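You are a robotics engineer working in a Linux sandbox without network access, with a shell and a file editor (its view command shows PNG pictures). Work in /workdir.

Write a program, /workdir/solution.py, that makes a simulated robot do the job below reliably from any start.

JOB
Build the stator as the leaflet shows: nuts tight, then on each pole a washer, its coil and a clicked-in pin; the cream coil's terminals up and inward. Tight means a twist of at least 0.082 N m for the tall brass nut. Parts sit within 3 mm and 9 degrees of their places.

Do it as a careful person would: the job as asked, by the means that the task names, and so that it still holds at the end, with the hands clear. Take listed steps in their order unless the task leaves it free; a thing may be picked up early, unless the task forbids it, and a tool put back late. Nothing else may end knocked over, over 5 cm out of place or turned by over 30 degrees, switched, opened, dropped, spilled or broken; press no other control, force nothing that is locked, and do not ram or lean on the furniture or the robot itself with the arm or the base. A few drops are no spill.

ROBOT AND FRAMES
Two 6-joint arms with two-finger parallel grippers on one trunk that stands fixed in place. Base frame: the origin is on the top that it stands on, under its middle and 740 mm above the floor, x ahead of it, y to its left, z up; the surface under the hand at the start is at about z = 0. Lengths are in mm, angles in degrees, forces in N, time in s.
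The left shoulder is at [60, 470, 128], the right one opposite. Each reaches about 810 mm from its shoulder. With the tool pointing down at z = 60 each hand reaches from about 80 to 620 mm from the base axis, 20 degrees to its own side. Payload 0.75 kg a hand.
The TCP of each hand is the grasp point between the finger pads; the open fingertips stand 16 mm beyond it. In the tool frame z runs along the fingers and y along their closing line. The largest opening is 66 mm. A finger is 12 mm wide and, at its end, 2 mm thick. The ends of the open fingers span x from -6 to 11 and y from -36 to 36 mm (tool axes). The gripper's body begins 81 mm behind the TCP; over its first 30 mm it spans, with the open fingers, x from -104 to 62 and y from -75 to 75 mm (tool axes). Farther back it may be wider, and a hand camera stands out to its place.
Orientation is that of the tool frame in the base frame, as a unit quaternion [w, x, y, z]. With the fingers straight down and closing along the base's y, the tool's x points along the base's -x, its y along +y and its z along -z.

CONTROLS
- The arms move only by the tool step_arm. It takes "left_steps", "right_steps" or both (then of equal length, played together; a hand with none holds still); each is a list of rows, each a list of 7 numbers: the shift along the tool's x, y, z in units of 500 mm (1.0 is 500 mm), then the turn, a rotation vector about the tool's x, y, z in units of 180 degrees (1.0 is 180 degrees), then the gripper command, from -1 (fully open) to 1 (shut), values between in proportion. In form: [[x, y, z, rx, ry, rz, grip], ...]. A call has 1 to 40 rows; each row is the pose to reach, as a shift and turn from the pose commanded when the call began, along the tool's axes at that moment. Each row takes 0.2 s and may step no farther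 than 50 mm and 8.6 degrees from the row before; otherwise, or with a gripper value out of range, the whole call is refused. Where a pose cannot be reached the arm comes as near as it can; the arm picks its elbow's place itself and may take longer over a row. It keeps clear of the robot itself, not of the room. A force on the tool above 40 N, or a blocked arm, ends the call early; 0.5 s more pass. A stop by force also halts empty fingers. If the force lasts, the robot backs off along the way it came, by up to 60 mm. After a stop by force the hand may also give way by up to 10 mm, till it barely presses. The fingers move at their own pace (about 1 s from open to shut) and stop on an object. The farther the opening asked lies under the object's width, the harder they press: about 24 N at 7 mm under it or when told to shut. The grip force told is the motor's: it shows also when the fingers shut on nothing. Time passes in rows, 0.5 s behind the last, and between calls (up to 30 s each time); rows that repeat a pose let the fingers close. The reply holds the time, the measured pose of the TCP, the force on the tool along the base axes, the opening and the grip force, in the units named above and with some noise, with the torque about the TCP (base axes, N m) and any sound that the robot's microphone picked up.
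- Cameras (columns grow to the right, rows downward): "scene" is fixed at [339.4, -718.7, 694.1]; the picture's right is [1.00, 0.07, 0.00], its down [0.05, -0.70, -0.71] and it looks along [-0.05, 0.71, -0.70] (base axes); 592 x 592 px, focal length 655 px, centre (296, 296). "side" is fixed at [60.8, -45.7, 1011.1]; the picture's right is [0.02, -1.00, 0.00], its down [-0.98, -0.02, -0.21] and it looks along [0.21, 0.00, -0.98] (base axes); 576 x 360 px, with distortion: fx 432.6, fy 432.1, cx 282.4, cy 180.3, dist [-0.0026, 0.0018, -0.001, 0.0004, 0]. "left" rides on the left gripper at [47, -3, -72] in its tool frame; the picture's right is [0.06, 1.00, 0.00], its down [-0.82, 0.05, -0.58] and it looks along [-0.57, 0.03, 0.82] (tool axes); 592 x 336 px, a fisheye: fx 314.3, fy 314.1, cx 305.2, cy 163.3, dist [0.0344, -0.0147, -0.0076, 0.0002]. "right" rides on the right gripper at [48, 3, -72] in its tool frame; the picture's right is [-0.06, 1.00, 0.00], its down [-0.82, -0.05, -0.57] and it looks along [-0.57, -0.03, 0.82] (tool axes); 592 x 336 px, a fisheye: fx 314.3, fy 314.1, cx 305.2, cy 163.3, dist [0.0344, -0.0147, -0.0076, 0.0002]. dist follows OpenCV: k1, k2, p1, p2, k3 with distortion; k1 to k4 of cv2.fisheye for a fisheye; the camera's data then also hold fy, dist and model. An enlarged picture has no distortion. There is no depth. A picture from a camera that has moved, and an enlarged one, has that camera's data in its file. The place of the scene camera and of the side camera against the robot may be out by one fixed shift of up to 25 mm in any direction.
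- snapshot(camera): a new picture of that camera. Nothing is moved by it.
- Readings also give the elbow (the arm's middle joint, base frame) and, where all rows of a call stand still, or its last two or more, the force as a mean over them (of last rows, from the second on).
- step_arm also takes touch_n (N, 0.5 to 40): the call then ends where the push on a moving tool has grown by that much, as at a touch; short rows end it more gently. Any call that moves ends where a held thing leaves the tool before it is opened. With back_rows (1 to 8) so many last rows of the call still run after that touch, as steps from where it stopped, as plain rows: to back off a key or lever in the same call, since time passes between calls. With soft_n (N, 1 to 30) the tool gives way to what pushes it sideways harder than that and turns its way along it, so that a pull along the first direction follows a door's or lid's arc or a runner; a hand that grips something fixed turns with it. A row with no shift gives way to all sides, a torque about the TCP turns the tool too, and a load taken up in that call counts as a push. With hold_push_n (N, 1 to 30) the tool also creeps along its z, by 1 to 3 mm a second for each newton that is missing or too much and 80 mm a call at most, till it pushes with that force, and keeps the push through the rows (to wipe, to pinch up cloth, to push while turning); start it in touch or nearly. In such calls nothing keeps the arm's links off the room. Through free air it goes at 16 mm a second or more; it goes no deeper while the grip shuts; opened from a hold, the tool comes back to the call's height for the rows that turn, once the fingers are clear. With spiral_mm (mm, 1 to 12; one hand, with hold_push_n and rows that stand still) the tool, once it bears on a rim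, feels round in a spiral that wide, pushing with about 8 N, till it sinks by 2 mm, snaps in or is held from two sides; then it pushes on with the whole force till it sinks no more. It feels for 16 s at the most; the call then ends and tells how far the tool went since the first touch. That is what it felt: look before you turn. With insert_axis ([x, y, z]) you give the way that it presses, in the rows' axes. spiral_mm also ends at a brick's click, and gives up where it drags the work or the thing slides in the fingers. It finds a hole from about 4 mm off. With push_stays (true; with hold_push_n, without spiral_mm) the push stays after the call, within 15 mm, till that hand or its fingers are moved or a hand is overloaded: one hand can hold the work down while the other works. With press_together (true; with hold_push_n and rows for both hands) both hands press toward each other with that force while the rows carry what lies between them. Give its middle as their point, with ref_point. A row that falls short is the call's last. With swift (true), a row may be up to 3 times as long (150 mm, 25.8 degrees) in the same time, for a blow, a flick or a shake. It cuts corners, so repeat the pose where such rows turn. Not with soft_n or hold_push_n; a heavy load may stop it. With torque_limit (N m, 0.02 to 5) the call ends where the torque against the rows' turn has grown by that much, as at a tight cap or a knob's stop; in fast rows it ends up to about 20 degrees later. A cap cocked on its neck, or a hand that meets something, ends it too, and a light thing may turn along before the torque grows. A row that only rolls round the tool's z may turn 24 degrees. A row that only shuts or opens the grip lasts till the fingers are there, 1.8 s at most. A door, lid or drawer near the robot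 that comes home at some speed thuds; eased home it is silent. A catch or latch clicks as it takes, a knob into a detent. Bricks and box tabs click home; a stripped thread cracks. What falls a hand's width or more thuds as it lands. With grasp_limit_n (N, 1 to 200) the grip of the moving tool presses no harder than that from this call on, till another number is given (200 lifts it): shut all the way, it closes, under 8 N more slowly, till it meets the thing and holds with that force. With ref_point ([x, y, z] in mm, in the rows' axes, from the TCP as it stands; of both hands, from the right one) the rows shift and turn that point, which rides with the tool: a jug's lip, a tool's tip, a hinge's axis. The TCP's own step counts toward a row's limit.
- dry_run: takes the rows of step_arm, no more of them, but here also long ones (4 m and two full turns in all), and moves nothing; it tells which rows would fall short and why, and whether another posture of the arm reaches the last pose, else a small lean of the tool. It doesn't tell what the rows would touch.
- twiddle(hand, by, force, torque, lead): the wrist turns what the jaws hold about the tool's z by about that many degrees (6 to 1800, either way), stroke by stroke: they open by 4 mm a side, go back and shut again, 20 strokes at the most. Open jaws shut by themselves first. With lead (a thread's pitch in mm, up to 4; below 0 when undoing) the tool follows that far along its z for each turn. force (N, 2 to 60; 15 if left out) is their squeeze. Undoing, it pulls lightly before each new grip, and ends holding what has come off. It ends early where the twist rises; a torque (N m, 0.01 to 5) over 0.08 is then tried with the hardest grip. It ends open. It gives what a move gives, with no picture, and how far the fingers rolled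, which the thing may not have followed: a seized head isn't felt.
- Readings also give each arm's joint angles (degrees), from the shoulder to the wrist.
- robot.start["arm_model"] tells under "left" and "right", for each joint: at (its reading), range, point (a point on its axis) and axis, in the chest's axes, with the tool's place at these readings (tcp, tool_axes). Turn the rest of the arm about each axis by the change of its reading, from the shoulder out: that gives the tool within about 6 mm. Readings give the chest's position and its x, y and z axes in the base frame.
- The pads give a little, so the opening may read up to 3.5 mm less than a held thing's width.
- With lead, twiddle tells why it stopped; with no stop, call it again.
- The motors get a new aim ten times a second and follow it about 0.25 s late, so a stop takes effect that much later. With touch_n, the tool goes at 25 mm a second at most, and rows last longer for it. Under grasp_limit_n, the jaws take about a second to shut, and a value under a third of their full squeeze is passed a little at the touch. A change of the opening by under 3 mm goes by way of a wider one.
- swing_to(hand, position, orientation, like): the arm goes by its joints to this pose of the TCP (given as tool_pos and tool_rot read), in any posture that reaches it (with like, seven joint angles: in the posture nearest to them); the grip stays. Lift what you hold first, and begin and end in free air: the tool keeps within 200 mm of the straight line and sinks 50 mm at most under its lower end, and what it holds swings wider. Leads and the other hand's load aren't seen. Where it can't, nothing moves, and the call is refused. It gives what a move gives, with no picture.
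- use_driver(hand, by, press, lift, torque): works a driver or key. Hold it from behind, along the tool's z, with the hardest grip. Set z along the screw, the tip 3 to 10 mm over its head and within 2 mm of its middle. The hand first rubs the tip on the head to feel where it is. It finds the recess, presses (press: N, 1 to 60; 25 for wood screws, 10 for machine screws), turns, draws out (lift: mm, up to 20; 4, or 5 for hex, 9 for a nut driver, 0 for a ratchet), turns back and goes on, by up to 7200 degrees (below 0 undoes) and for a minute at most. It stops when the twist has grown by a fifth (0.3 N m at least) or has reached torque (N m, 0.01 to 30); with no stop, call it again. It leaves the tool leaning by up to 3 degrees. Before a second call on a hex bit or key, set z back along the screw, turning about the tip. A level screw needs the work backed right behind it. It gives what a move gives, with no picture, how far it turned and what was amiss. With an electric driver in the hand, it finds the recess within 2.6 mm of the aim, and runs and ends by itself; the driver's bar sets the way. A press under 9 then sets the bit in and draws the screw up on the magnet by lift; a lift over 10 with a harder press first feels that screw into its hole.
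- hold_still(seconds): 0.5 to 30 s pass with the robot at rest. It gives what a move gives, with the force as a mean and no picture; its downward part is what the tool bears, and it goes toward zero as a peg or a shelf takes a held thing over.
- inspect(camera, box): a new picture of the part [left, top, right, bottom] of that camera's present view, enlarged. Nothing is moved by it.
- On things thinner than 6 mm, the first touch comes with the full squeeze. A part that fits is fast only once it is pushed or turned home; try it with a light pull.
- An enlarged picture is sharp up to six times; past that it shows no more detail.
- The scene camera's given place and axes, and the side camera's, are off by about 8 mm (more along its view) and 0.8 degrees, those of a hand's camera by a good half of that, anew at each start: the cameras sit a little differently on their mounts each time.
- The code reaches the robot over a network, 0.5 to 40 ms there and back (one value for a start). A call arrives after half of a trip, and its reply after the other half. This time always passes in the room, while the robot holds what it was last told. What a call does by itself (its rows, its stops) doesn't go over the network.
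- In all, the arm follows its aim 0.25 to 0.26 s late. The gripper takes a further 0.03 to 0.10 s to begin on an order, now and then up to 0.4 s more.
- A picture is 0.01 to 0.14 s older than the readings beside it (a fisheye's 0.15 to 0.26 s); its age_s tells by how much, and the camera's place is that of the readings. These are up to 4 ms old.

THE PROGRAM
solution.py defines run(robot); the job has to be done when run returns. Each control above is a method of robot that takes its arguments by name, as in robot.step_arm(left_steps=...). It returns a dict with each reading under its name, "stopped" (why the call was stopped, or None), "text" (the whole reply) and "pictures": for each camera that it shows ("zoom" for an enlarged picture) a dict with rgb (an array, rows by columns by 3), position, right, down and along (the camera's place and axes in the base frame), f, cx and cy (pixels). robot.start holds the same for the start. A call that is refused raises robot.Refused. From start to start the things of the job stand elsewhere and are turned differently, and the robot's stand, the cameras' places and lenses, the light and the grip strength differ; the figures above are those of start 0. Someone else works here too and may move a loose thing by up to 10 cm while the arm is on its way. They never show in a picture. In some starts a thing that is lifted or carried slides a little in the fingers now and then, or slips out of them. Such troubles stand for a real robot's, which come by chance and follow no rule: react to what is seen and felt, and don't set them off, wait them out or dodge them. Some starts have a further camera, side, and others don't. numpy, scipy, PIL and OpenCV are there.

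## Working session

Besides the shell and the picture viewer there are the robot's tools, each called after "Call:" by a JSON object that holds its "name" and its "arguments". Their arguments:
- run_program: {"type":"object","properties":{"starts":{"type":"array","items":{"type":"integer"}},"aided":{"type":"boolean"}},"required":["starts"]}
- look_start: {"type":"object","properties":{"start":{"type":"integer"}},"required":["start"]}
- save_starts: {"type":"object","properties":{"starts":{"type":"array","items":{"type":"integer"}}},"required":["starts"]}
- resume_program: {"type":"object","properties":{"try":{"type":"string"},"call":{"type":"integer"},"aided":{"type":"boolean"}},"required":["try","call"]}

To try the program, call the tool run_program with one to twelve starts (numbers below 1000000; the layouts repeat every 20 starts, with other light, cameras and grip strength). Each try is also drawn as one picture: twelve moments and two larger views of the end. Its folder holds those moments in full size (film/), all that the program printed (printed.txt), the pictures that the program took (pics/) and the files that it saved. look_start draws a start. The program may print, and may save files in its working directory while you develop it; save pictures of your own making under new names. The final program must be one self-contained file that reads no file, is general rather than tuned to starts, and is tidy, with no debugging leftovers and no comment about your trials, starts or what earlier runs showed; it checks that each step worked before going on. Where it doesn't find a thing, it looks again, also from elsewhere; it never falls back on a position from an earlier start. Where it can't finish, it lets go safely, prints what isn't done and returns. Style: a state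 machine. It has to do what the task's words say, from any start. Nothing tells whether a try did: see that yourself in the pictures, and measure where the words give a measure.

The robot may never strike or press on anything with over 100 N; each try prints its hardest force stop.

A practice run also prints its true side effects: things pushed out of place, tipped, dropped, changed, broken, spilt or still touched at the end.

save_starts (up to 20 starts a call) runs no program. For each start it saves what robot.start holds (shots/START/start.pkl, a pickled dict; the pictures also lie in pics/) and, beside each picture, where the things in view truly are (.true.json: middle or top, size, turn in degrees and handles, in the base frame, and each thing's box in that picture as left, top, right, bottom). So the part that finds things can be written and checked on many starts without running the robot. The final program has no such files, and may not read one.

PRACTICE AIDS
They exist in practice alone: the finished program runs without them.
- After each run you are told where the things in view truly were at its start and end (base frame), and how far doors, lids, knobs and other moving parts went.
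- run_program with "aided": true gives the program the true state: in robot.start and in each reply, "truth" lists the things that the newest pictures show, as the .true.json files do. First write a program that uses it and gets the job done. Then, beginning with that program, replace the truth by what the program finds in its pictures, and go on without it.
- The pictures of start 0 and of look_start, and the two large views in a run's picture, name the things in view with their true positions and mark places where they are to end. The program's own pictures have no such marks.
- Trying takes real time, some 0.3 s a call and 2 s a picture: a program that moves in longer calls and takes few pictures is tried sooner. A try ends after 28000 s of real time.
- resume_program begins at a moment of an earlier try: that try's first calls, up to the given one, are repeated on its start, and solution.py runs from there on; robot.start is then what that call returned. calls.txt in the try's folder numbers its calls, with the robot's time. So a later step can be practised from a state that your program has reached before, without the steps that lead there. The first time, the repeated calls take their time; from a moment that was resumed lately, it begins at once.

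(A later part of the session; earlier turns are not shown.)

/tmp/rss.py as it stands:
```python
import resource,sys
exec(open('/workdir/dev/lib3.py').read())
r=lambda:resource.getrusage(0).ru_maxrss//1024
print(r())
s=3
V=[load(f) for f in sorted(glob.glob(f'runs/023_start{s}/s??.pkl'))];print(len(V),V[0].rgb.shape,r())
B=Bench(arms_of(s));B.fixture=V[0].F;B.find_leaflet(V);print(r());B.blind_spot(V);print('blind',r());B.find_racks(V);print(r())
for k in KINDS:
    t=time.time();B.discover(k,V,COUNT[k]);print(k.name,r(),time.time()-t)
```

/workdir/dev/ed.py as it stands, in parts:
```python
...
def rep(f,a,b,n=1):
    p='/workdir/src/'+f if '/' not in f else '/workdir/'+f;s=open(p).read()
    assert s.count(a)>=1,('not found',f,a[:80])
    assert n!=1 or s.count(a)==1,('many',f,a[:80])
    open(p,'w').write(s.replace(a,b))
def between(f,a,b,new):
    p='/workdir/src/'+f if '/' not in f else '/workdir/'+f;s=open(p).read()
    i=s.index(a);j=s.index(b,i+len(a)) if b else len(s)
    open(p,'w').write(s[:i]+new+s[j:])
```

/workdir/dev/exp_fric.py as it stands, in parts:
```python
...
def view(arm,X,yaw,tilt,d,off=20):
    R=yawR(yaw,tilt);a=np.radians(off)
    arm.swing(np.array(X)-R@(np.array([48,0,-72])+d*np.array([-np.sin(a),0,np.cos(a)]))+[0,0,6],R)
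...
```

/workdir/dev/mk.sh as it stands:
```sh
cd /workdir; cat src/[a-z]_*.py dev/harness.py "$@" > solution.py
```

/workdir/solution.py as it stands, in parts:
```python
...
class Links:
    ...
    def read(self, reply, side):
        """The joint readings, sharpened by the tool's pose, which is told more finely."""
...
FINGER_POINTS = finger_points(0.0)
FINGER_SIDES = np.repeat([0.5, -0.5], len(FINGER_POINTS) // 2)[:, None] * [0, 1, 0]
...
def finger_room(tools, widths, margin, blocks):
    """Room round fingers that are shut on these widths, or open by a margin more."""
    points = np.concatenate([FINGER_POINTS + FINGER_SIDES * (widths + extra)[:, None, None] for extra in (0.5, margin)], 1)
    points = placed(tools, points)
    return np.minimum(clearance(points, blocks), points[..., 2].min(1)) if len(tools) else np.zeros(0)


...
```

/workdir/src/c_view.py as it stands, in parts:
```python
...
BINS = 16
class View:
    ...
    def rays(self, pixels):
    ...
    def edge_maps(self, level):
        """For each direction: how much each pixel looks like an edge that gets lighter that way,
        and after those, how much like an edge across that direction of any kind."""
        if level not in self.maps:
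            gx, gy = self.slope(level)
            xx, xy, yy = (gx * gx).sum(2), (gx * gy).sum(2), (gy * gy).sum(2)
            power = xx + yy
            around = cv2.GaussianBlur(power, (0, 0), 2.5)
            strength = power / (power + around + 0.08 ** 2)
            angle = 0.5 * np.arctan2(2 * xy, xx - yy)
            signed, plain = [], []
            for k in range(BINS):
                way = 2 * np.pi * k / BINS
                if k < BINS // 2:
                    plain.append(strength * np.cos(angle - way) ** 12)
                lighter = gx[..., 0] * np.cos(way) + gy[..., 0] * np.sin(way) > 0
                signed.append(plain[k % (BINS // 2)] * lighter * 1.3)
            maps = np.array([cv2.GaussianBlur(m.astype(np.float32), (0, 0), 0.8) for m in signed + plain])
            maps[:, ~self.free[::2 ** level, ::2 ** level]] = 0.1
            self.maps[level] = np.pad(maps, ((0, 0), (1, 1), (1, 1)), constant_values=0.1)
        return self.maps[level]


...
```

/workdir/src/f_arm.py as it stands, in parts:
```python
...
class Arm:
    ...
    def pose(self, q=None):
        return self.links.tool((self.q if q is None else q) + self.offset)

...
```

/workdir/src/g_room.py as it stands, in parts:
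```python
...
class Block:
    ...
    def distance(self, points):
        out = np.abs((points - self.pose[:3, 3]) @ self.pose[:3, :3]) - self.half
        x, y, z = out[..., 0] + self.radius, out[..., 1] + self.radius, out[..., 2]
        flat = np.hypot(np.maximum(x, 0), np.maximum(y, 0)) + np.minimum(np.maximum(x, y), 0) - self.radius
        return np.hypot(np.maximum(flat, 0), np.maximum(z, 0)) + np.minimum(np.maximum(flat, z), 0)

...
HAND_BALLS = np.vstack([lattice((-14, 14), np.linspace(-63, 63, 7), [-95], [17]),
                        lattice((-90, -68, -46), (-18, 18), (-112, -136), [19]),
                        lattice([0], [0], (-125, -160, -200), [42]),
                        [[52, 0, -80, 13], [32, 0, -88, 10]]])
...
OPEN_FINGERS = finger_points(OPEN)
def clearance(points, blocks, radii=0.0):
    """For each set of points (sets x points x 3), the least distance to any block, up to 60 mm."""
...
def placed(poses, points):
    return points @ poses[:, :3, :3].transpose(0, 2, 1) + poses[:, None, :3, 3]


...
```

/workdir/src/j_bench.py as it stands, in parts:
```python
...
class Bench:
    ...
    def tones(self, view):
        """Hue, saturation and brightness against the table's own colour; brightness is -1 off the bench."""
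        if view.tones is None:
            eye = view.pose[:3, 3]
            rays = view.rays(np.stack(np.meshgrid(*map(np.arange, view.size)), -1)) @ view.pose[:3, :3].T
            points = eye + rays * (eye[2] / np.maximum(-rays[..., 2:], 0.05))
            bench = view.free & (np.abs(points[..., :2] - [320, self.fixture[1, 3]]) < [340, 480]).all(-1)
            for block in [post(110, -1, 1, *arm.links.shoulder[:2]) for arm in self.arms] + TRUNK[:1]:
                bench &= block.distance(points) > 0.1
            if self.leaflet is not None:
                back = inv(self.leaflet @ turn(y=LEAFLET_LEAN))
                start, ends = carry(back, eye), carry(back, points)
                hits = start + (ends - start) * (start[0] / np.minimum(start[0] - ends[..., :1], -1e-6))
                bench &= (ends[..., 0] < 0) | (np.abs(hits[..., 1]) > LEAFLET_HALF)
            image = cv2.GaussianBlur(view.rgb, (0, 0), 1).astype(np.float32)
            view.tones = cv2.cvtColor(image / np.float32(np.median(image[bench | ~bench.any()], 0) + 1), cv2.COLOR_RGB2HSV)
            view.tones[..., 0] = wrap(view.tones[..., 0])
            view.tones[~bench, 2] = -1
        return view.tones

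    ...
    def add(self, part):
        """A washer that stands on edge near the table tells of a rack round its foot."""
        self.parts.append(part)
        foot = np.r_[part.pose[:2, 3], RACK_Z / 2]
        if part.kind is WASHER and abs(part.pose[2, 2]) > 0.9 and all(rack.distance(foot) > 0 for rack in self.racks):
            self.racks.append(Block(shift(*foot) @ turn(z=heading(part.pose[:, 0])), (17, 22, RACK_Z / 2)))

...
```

```bash
cd /workdir; cat src/g_room.py; python3 -m cProfile -s tottime dev/w4.py 2 | head -30 | cut -c1-220
```

```text
# ---------------------------------------------------------------------------------------------
# What stands in the way, and moves that keep clear of it.
# ---------------------------------------------------------------------------------------------

class Block:
    """A box about a pose, with its upright edges rounded by radius."""

    def __init__(self, pose, half, radius=0.0):
        self.pose, self.half, self.radius = pose, np.array(half, float), radius

    def moved(self, pose):
        return Block(pose @ self.pose, self.half, self.radius)

    def distance(self, points):
        out = np.abs((points - self.pose[:3, 3]) @ self.pose[:3, :3]) - self.half
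        x, y, z = out[..., 0] + self.radius, out[..., 1] + self.radius, out[..., 2]
        flat = np.hypot(np.maximum(x, 0), np.maximum(y, 0)) + np.minimum(np.maximum(x, y), 0) - self.radius
        return np.hypot(np.maximum(flat, 0), np.maximum(z, 0)) + np.minimum(np.maximum(flat, z), 0)

    def corners(self, n=2):
        return carry(self.pose, lattice(*(np.linspace(-h, h, n) for h in self.half)))


def lattice(*axes):
    return np.array(list(itertools.product(*axes)), float)


def post(radius, low, high, x=0.0, y=0.0):
    return Block(shift(x, y, (low + high) / 2), (radius, radius, (high - low) / 2), radius)


TRUNK = [post(51, 0, 58), post(37, 0, 108), Block(shift(0, 0, 100) @ turn(y=-22) @ shift(z=300), (23, 23, 300), 23)]
FIXTURE_BLOCKS = [Block(shift(z=BASE_Z / 2), (60, 82, BASE_Z / 2)), post(72.3, 8, PLATE_Z), post(26, 0, BOSS_Z)]
FIXTURE_BLOCKS += [post(12.7, 0, HUB_Z)] + [post(6, 0, 11, x, y) for x in (-48, 48) for y in (-70, 70)]
FIXTURE_BLOCKS += [post(2.5, 0, STUD_Z, STUD_RADIUS).moved(turn(z=angle)) for angle in STUDS]

# The hand behind its fingers, as balls: x, y, z in the tool's frame, and radius.
HAND_BALLS = np.vstack([lattice((-14, 14), np.linspace(-63, 63, 7), [-95], [17]),
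                        lattice((-90, -68, -46), (-18, 18), (-112, -136), [19]),
                        lattice([0], [0], (-125, -160, -200), [42]),
                        [[52, 0, -80, 13], [32, 0, -88, 10]]])


def finger_points(width):
    points = []
    for corners in finger_corners(width, -70):
        rings = corners[:4] + (corners[4:] - corners[:4]) * np.array([0, 5, 11, 19, 29, 42, 58, 75])[:, None, None] / 85
        points += [rings, (rings[:, ::2] + rings[:, 1::2]) / 2]
    return np.vstack([p.reshape(-1, 3) for p in points])


OPEN_FINGERS = finger_points(OPEN)


def clearance(points, blocks, radii=0.0):
    """For each set of points (sets x points x 3), the least distance to any block, up to 60 mm."""
    least = np.full(len(points), 60.0)
    middle = points.mean(1)
    extent = (norm(points - middle[:, None]) + radii).max(1)
    for block in blocks:
        near = np.flatnonzero(block.distance(middle) - extent < least)
        if len(near):
            least[near] = np.minimum(least[near], (block.distance(points[near]) - radii).min(1))
    return least


def placed(poses, points):
    return points @ poses[:, :3, :3].transpose(0, 2, 1) + poses[:, None, :3, 3]


def body_room(arm, q, blocks):
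    """Room left round the hand's body and the forearm, for a stack of joint readings."""
    _, places, poses = arm.links.chain(q + arm.offset)
    forearm = places[:, 2, None] + (places[:, 3] - places[:, 2])[:, None] * np.linspace(0, 0.85, 6)[:, None]
    points = np.concatenate([placed(poses, HAND_BALLS[:, :3]), forearm], 1)
    radii = np.r_[HAND_BALLS[:, 3], np.full(6, 38.0)]
    foot = post(118, 0, 80, *arm.links.shoulder[:2])
    waist = post(85, 0, 175, *arm.links.shoulder[:2])
    return np.minimum.reduce([clearance(points, blocks, radii), (points[..., 2] - radii).min(1),
                              clearance(points[:, :len(HAND_BALLS)], [foot, waist], HAND_BALLS[:, 3]),
                              clearance(placed(poses, OPEN_FINGERS), [foot])])


def free_room(arm, q, blocks, load=None):
    """Room left round the whole hand, with the points of a load, in free air."""
    points = placed(arm.pose(q), OPEN_FINGERS if load is None else np.vstack([finger_points(arm.width), load]))
    return np.minimum.reduce([clearance(points, blocks), points[..., 2].min(1), body_room(arm, q, blocks)])


def reachable(arm, poses, spare=1.0):
    """Joint readings for a stack of poses, and which of them the arm can take."""
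    q, left = arm.solve(poses)
    return q, (left > spare) & (arm.links.slack(q) > 3.5) & (q[..., 4] > 12)


def travel(arm, goal, blocks, clutter, load=None):
    """Goes by the joints to these readings, over raised stations where the direct way is too close
    to the blocks or to a layer of clutter, so many mm high, that may lie anywhere."""
    if not arm.in_step:
        arm.regain_step()
    best, best_path = -np.inf, None
    for route in detours(arm, np.array([arm.q, goal])):
        if arm.links.slack(np.array(route[1:])).min() > 0:
            path = np.vstack([arm.q] + [eased(arm, a, b, arm.weight > 0) for a, b in zip(route, route[1:])])
            gone = np.r_[0, np.cumsum(norm(np.diff(arm.pose(path)[:, :3, 3], axis=0)))]
            rooms = [free_room(arm, path, group, load) for group in (blocks, [Block(EYE, (2000, 2000, clutter))])]
            wanted = [np.minimum(room[0] + slope * gone, room[-1] + slope * (gone[-1] - gone)).clip(max=25) - 3
                      for room, slope in zip(rooms, (0.1, 0.5))]
            spare = np.subtract(rooms, wanted).min()
            if spare > best and rooms[0].min() > min(rooms[0][0], rooms[0][-1], 6) - 3:
                best, best_path = spare, path[1:]
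            if best >= 0:
                break
    if best_path is None:
        raise Stuck(f"the {arm.side} arm has no free way")
    arm.follow(best_path)
    arm.confirm()


def detours(arm, ends):
    def raised(q, height):
        pose = arm.pose(q)
        back = unit((arm.links.shoulder - pose[:3, 3]) * [1, 1, 0])
        for pull in (0, 0.3, 0.7, 1.2):
            q, ok = reachable(arm, shift(*height * (UP + pull * back)) @ pose)
            if ok:
                break
        return q if ok else None

    yield list(ends)
    for heights in ((40, 0), (0, 40), (40, 40), (90, 40), (40, 90), (90, 90), (160, 160)):
        stations = [raised(q, height) for q, height in zip(ends, heights) if height]
        if all(q is not None for q in stations):
            yield [ends[0], *stations, ends[1]]
    folded = [np.r_[q[0], 5, 80, 0, 85, q[5]] for q in ends]
    for height in (40, 90):
        stations = [raised(q, height) for q in ends]
        yield [q for q in (ends[0], stations[0], *folded, stations[1], ends[1]) if q is not None]


def eased(arm, a, b, gentle):
    """Rows from a to b that gather and lose speed over two rows each."""
    poses = arm.links.tool(np.linspace(a, b, 13))
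    steps = np.abs(np.array([gap(p, n) for p, n in zip(poses, poses[1:])]))
    count = 12 * max(norm(steps[:, :3]).max() / 42, norm(steps[:, 3:]).max() / 7.6) * (1.6 if gentle else 1)
    count = int(count + 2.5)
    speed = np.minimum(np.minimum(np.arange(count), np.arange(count)[::-1]) + 1, 3)
    return a + (b - a) * (np.cumsum(speed) / speed.sum())[:, None]


def viewpoints(arm, target, distance, blocks, aside):
    """Joint readings from which the hand camera sees a point, so many degrees aside from the tool's z;
    and for each the direction from the point to the camera."""
    sight = np.array([-np.sin(aside * RAD), 0, np.cos(aside * RAD)])
    leans = [EYE] + [turn(z=way) @ turn(y=tilt) @ turn(z=-way) for tilt in (15, 30, 40) for way in range(0, 360, 45)]
    poses = np.array([shift(*target) @ lean @ turn(z=yaw) @ turn(y=180) @ shift(*-(arm.mount[:3, 3] + distance * sight))
                      for lean in leans for yaw in range(0, 360, 30)])
    q, ok = reachable(arm, poses, 4)
    q = q[ok]
    q = q[free_room(arm, q, blocks) > 25] if len(q) else q
    return q, unit((arm.pose(q) @ arm.mount)[:, :3, 3] - target)


def effort(arm, q):
    """About how many seconds a move to these readings takes."""
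    return np.abs((q - arm.q) / [22, 22, 25, 38, 38, 38]).max(-1)


2 164s | cor L22:4 | nut R7:1+r0:1 R6:1+r0:1 | was R6:4s6+r15:2 R6:4s6+r15:2 R9:5s6+r15:2 R9:5s6+r8:2 R8:5s8+r8:3 | cre R7:1 | cop L7:1 R29:5 | gre R8:1 L7:2 | pin R14:1 R7:2 R14:2 L30:12 R44>stage(210,55)24 L30:10 | pic
         8356016 function calls (8339732 primitive calls) in 165.620 seconds

   Ordered by: internal time

   ncalls  tottime  percall  cumtime  percall filename:lineno(function)
   534568  132.771    0.000  132.771    0.000 <string>:14(distance)
   261015   11.965    0.000   11.965    0.000 {method 'reduce' of 'numpy.ufunc' objects}
    12137    8.832    0.001  155.726    0.013 <string>:55(clearance)
     7930    2.360    0.000    2.372    0.000 <string>:67(placed)
     4306    1.237    0.000  107.353    0.025 <string>:42(finger_room)
    20785    0.850    0.000    4.722    0.000 _linalg.py:2623(norm)
   364546    0.494    0.000    1.691    0.000 numeric.py:680(flatnonzero)
    25596    0.457    0.000    0.499    0.000 <string>:8(hinge)
     1731    0.454    0.000  114.863    0.066 <string>:49(loose_cost)
     3654    0.406    0.000    1.018    0.000 <string>:30(chain)
     1836    0.358    0.000   55.477    0.030 <string>:17(arm_cost)
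     1836    0.353    0.000    0.674    0.000 <string>:55(solve)
   364546    0.284    0.000    0.520    0.000 fromnumeric.py:1904(ravel)
     5193    0.221    0.000   63.708    0.012 <string>:53(<genexpr>)
     1812    0.221    0.000   52.425    0.029 <string>:71(body_room)
   364546    0.216    0.000    0.216    0.000 {method 'nonzero' of 'numpy.ndarray' objects}
   370698    0.197    0.000    0.524    0.000 fromnumeric.py:51(_wrapfunc)
     5577    0.186    0.000    0.379    0.000 numeric.py:1556(cross)
     7344    0.184    0.000    0.806    0.000 <string>:71(<genexpr>)
     9163    0.180    0.000    0.190    0.000 shape_base.py:380(stack)
      105    0.177    0.002   75.079    0.715 <string>:58(seat_cost)
   364546    0.139    0.000    0.609    0.000 fromnumeric.py:2018(nonzero)
    15809    0.137    0.000    4.017    0.000 _methods.py:117(_mean)
   194645    0.133    0.000    4.021    0.000 {method 'min' of 'numpy.ndarray' objects}
```

```bash
cd /workdir; cat > /tmp/e.py <<'E'
import sys;sys.path.insert(0,'/workdir/dev')
from ed import *
between('g_room','def clearance(','def placed(','''def clearance(points, blocks, radii=0.0, most=5.0):
    """For each set of points or balls (sets x points x 3), the least distance to any block, up to `most` mm."""
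    least, girth = np.full(len(points), most), np.reshape(radii, (-1, 1))
    low, high = (points - girth).min(1), (points + girth).max(1)
    for block in blocks:
        middle, extent = block.pose[:3, 3], np.abs(block.pose[:3, :3]) @ block.half
        apart = np.maximum(middle - extent - high, low - middle - extent).max(1)
        near = np.flatnonzero(apart < least)
        if len(near):
            least[near] = np.minimum(least[near], (block.distance(points[near]) - radii).min(1))
    return least


''')
rep('g_room','''        flat = np.hypot(np.maximum(x, 0), np.maximum(y, 0)) + np.minimum(np.maximum(x, y), 0) - self.radius
        return np.hypot(np.maximum(flat, 0), np.maximum(z, 0)) + np.minimum(np.maximum(flat, z), 0)
''','''        return off_corner(off_corner(x, y) - self.radius, z)
''')
rep('g_room','''def lattice(*axes):''','''def off_corner(a, b):
    """The distance from the quarter of a plane in which both a and b are negative."""
    return np.sqrt(np.maximum(a, 0) ** 2 + np.maximum(b, 0) ** 2) + np.minimum(np.maximum(a, b), 0)


def lattice(*axes):''')
rep('g_room','''    return np.minimum.reduce([clearance(points, blocks, radii), (points[..., 2] - radii).min(1),
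                              clearance(points[:, :len(HAND_BALLS)], [foot, waist], HAND_BALLS[:, 3]),
                              clearance(placed(poses, OPEN_FINGERS), [foot])])''','''    return np.minimum.reduce([clearance(hand, blocks + [foot, waist], HAND_BALLS[:, 3], AMPLE),
                              clearance(forearm, blocks, FOREARM_RADIUS, AMPLE),
                              clearance(placed(poses, OPEN_FINGERS), [foot], 0, AMPLE),
                              (hand[..., 2] - HAND_BALLS[:, 3]).min(1), forearm[..., 2].min(1) - FOREARM_RADIUS])''')
rep('g_room','''    points = np.concatenate([placed(poses, HAND_BALLS[:, :3]), forearm], 1)
    radii = np.r_[HAND_BALLS[:, 3], np.full(6, 38.0)]
''','''    hand = placed(poses, HAND_BALLS[:, :3])
''')
rep('g_room','''                        [[52, 0, -80, 13], [32, 0, -88, 10]]])
''','''                        [[52, 0, -80, 13], [32, 0, -88, 10]]])
FOREARM_RADIUS, AMPLE = 38.0, 30.0  # mm; more room than AMPLE is not measured
''')
rep('g_room','np.minimum.reduce([clearance(points, blocks), points','np.minimum.reduce([clearance(points, blocks, 0, AMPLE), points')
rep('j_bench','''            rays = view.rays(np.stack(np.meshgrid(*map(np.arange, view.size)), -1)) @ view.pose[:3, :3].T
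''','''            rays = view.rays(np.stack(np.meshgrid(*(np.arange(1, n, 3) for n in view.size)), -1)) @ view.pose[:3, :3].T
''')
rep('j_bench','''            bench = view.free & (np.abs(''','''            bench = (np.abs(''')
rep('j_bench','''            image = cv2.GaussianBlur(view.rgb, (0, 0), 1).astype(np.float32)
''','''            bench = view.free & (cv2.resize(np.uint8(bench), view.size.tolist()) > 0)
            image = cv2.GaussianBlur(view.rgb, (0, 0), 1).astype(np.float32)
''')
between('c_view','            signed, plain = [], []','        return self.maps[level]','''            maps = np.full((BINS + BINS // 2, *np.add(angle.shape, 2)), 0.1, np.float32)
            inner = maps[:, 1:-1, 1:-1]
            for k in range(BINS // 2):
                way = np.float32(2 * np.pi * k / BINS)
                plain = strength * np.cos(angle - way) ** 12
                lighter = gx[..., 0] * np.cos(way) + gy[..., 0] * np.sin(way) > 0
                for row, weight in ((k, 1.3 * lighter), (k + BINS // 2, 1.3 * ~lighter), (k + BINS, 1)):
                    inner[row] = cv2.GaussianBlur(np.float32(plain * weight), (0, 0), 0.8)
            inner[:, ~self.free[::2 ** level, ::2 ** level]] = 0.1
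            self.maps[level] = maps
''')
E
cat dev/ed.py; python3 /tmp/e.py; sed -n '/def edge_maps/,/^class Outline/p' src/c_view.py | tail -18; (python3 /tmp/rss.py &  python3 -m cProfile -s tottime dev/w4.py 2 | head -16 | cut -c1-220; wait)
```

```text
import sys
def rep(f,a,b,n=1):
    p='/workdir/src/'+f if '/' not in f else '/workdir/'+f;s=open(p).read()
    assert s.count(a)>=1,('not found',f,a[:80])
    assert n!=1 or s.count(a)==1,('many',f,a[:80])
    open(p,'w').write(s.replace(a,b))
def between(f,a,b,new):
    p='/workdir/src/'+f if '/' not in f else '/workdir/'+f;s=open(p).read()
    i=s.index(a);j=s.index(b,i+len(a)) if b else len(s)
    open(p,'w').write(s[:i]+new+s[j:])
            power = xx + yy
            around = cv2.GaussianBlur(power, (0, 0), 2.5)
            strength = power / (power + around + 0.08 ** 2)
            angle = 0.5 * np.arctan2(2 * xy, xx - yy)
            signed, plain = [], []
            for k in range(BINS):
                way = 2 * np.pi * k / BINS
                if k < BINS // 2:
                    plain.append(strength * np.cos(angle - way) ** 12)
                lighter = gx[..., 0] * np.cos(way) + gy[..., 0] * np.sin(way) > 0
                signed.append(plain[k % (BINS // 2)] * lighter * 1.3)
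            maps = np.array([cv2.GaussianBlur(m.astype(np.float32), (0, 0), 0.8) for m in signed + plain])
            maps[:, ~self.free[::2 ** level, ::2 ** level]] = 0.1
            self.maps[level] = np.pad(maps, ((0, 0), (1, 1), (1, 1)), constant_values=0.1)
        return self.maps[level]


class Outline:
105
12 (592, 592, 3) 121
138
blind 138
242
green coil 243 0.48060178756713867
copper coil 243 6.902912855148315
washer 243 1.1352038383483887
cream coil 243 3.768911123275757
nut 243 1.9625375270843506
pin 243 1.718198299407959
core 316 12.567617893218994
pickup 316 6.926144123077393
2 169s | cor L22:4 | nut R7:1+r0:1 R6:1+r0:1 | was R6:4s6+r15:2 R6:4s6+r15:2 R9:5s6+r15:2 R9:5s6+r8:2 R8:5s8+r8:3 | cre R7:1 | cop L7:1 R29:5 | gre R8:1 L7:2 | pin R14:1 R7:2 R14:2 L30:12 R44>stage(210,55)24 L30:10 | pic
         8356016 function calls (8339732 primitive calls) in 170.610 seconds

   Ordered by: internal time

   ncalls  tottime  percall  cumtime  percall filename:lineno(function)
   534568  136.955    0.000  136.955    0.000 <string>:14(distance)
   261015   12.100    0.000   12.100    0.000 {method 'reduce' of 'numpy.ufunc' objects}
    12137    9.307    0.001  160.571    0.013 <string>:55(clearance)
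     7930    2.404    0.000    2.416    0.000 <string>:67(placed)
     4306    1.313    0.000  111.955    0.026 <string>:42(finger_room)
    20785    0.882    0.000    4.792    0.000 _linalg.py:2623(norm)
   364546    0.513    0.000    1.725    0.000 numeric.py:680(flatnonzero)
    25596    0.453    0.000    0.494    0.000 <string>:8(hinge)
     1731    0.429    0.000  116.991    0.068 <string>:49(loose_cost)
     3654    0.419    0.000    1.017    0.000 <string>:30(chain)Traceback (most recent call last):
  File "/tmp/e.py", line 3, in <module>
    between('g_room','def clearance(','def placed(','''def clearance(points, blocks, radii=0.0, most=5.0):
    ~~~~~~~^^^^^^^^^^^^^^^^^^^^^^^^^^^^^^^^^^^^^^^^^^^^^^^^^^^^^^^^^^^^^^^^^^^^^^^^^^^^^^^^^^^^^^^^^^^^^^^
        """For each set of points or balls (sets x points x 3), the least distance to any block, up to `most` mm."""
        ^^^^^^^^^^^^^^^^^^^^^^^^^^^^^^^^^^^^^^^^^^^^^^^^^^^^^^^^^^^^^^^^^^^^^^^^^^^^^^^^^^^^^^^^^^^^^^^^^^^^^^^^^^^^
    ...<10 lines>...
    
    
    ''')
    ^^^^
  File "/workdir/dev/ed.py", line 8, in between
    p='/workdir/src/'+f if '/' not in f else '/workdir/'+f;s=open(p).read()
                                                             ~~~~^^^
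FileNotFoundError: [Errno 2] No such file or directory: '/workdir/src/g_room'
```

```bash
cd /workdir; sed -i "s#p='/workdir/src/'+f if '/' not in f else '/workdir/'+f;#p='/workdir/src/'+f.removesuffix('.py')+'.py' if '/' not in f else '/workdir/'+f;#" dev/ed.py; python3 /tmp/e.py && (python3 /tmp/rss.py &  python3 -m cProfile -s tottime dev/w4.py 2 | head -16 | cut -c1-220; wait)
```

```text
105
12 (592, 592, 3) 121
138
blind 138
199
green coil 205 0.42050695419311523
copper coil 205 7.6202027797698975
washer 205 1.135425329208374
cream coil 205 4.119812488555908
nut 205 1.7761788368225098
pin 205 1.4228355884552002
core 261 10.179543495178223
pickup 261 6.04853367805481
2 53s | cor L22:4 | nut R7:1+r0:1 R6:1+r0:1 | was R6:4s6+r15:2 R6:4s6+r15:2 R9:5s6+r15:2 R9:5s6+r8:2 R8:5s8+r8:3 | cre R7:1 | cop L7:1 R29:5 | gre R8:1 L7:2 | pin R14:1 R7:2 R14:2 L30:12 R44>stage(210,55)24 L30:10 | pic 
         10567928 function calls (10551649 primitive calls) in 53.922 seconds

   Ordered by: internal time

   ncalls  tottime  percall  cumtime  percall filename:lineno(function)
   649445   18.741    0.000   18.741    0.000 {method 'reduce' of 'numpy.ufunc' objects}
   108196    9.821    0.000   18.080    0.000 <string>:14(distance)
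   216392    8.259    0.000    8.259    0.000 <string>:23(off_corner)
    12137    7.246    0.001   45.458    0.004 <string>:60(clearance)
     7930    2.207    0.000    2.215    0.000 <string>:73(placed)
     4306    1.034    0.000   32.191    0.007 <string>:42(finger_room)
   469403    0.486    0.000    1.644    0.000 numeric.py:680(flatnonzero)
    25596    0.413    0.000    0.446    0.000 <string>:8(hinge)
     3654    0.365    0.000    0.904    0.000 <string>:30(chain)
     1731    0.362    0.000   37.177    0.021 <string>:49(loose_cost)
```

```bash
cd /workdir; cat > /tmp/e.py <<'E'
import sys;sys.path.insert(0,'/workdir/dev')
from ed import *
rep('g_room','''    return points @ poses[:, :3, :3].transpose(0, 2, 1) + poses[:, None, :3, 3]''','''    return (poses[:, :3, :3] @ points.swapaxes(-1, -2) + poses[:, :3, 3:]).swapaxes(1, 2)''')
rep('k_plan','''    points = np.concatenate([FINGER_POINTS + FINGER_SIDES * (widths + extra)[:, None, None] for extra in (0.5, margin)], 1)
    points = placed(tools, points)
    return np.minimum(clearance(points, blocks), points[..., 2].min(1)) if len(tools) else np.zeros(0)
''','''    points = np.hstack([FINGER_POINTS + FINGER_SIDES * (widths + extra)[:, None, None] for extra in (0.5, margin)])
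    points = placed(tools, points)
    return np.minimum(clearance(points, blocks, most=3.2), points[..., 2].min(1)) if len(tools) else np.zeros(0)
''')
E
python3 /tmp/e.py; python3 -m cProfile -s tottime dev/w4.py 2 | head -12 | cut -c1-220; sh dev/mk.sh; python3 -c "import ast;ast.parse(open('solution.py').read())"
```

```text
2 39s | cor L22:4 | nut R7:1+r0:1 R6:1+r0:1 | was R6:4s6+r15:2 R6:4s6+r15:2 R9:5s6+r15:2 R9:5s6+r8:2 R8:5s8+r8:3 | cre R7:1 | cop L7:1 R29:5 | gre R8:1 L7:2 | pin R14:1 R7:2 R14:2 L30:12 R44>stage(210,55)24 L30:10 | pic 
         10620181 function calls (10603898 primitive calls) in 39.792 seconds

   Ordered by: internal time

   ncalls  tottime  percall  cumtime  percall filename:lineno(function)
   106970    8.122    0.000   16.159    0.000 <string>:14(distance)
   213940    8.037    0.000    8.037    0.000 <string>:23(off_corner)
   648219    7.298    0.000    7.298    0.000 {method 'reduce' of 'numpy.ufunc' objects}
    12137    7.222    0.001   32.133    0.003 <string>:60(clearance)
     7930    1.204    0.000    1.216    0.000 <string>:73(placed)
     4306    0.757    0.000   21.308    0.005 <string>:42(finger_room)
```

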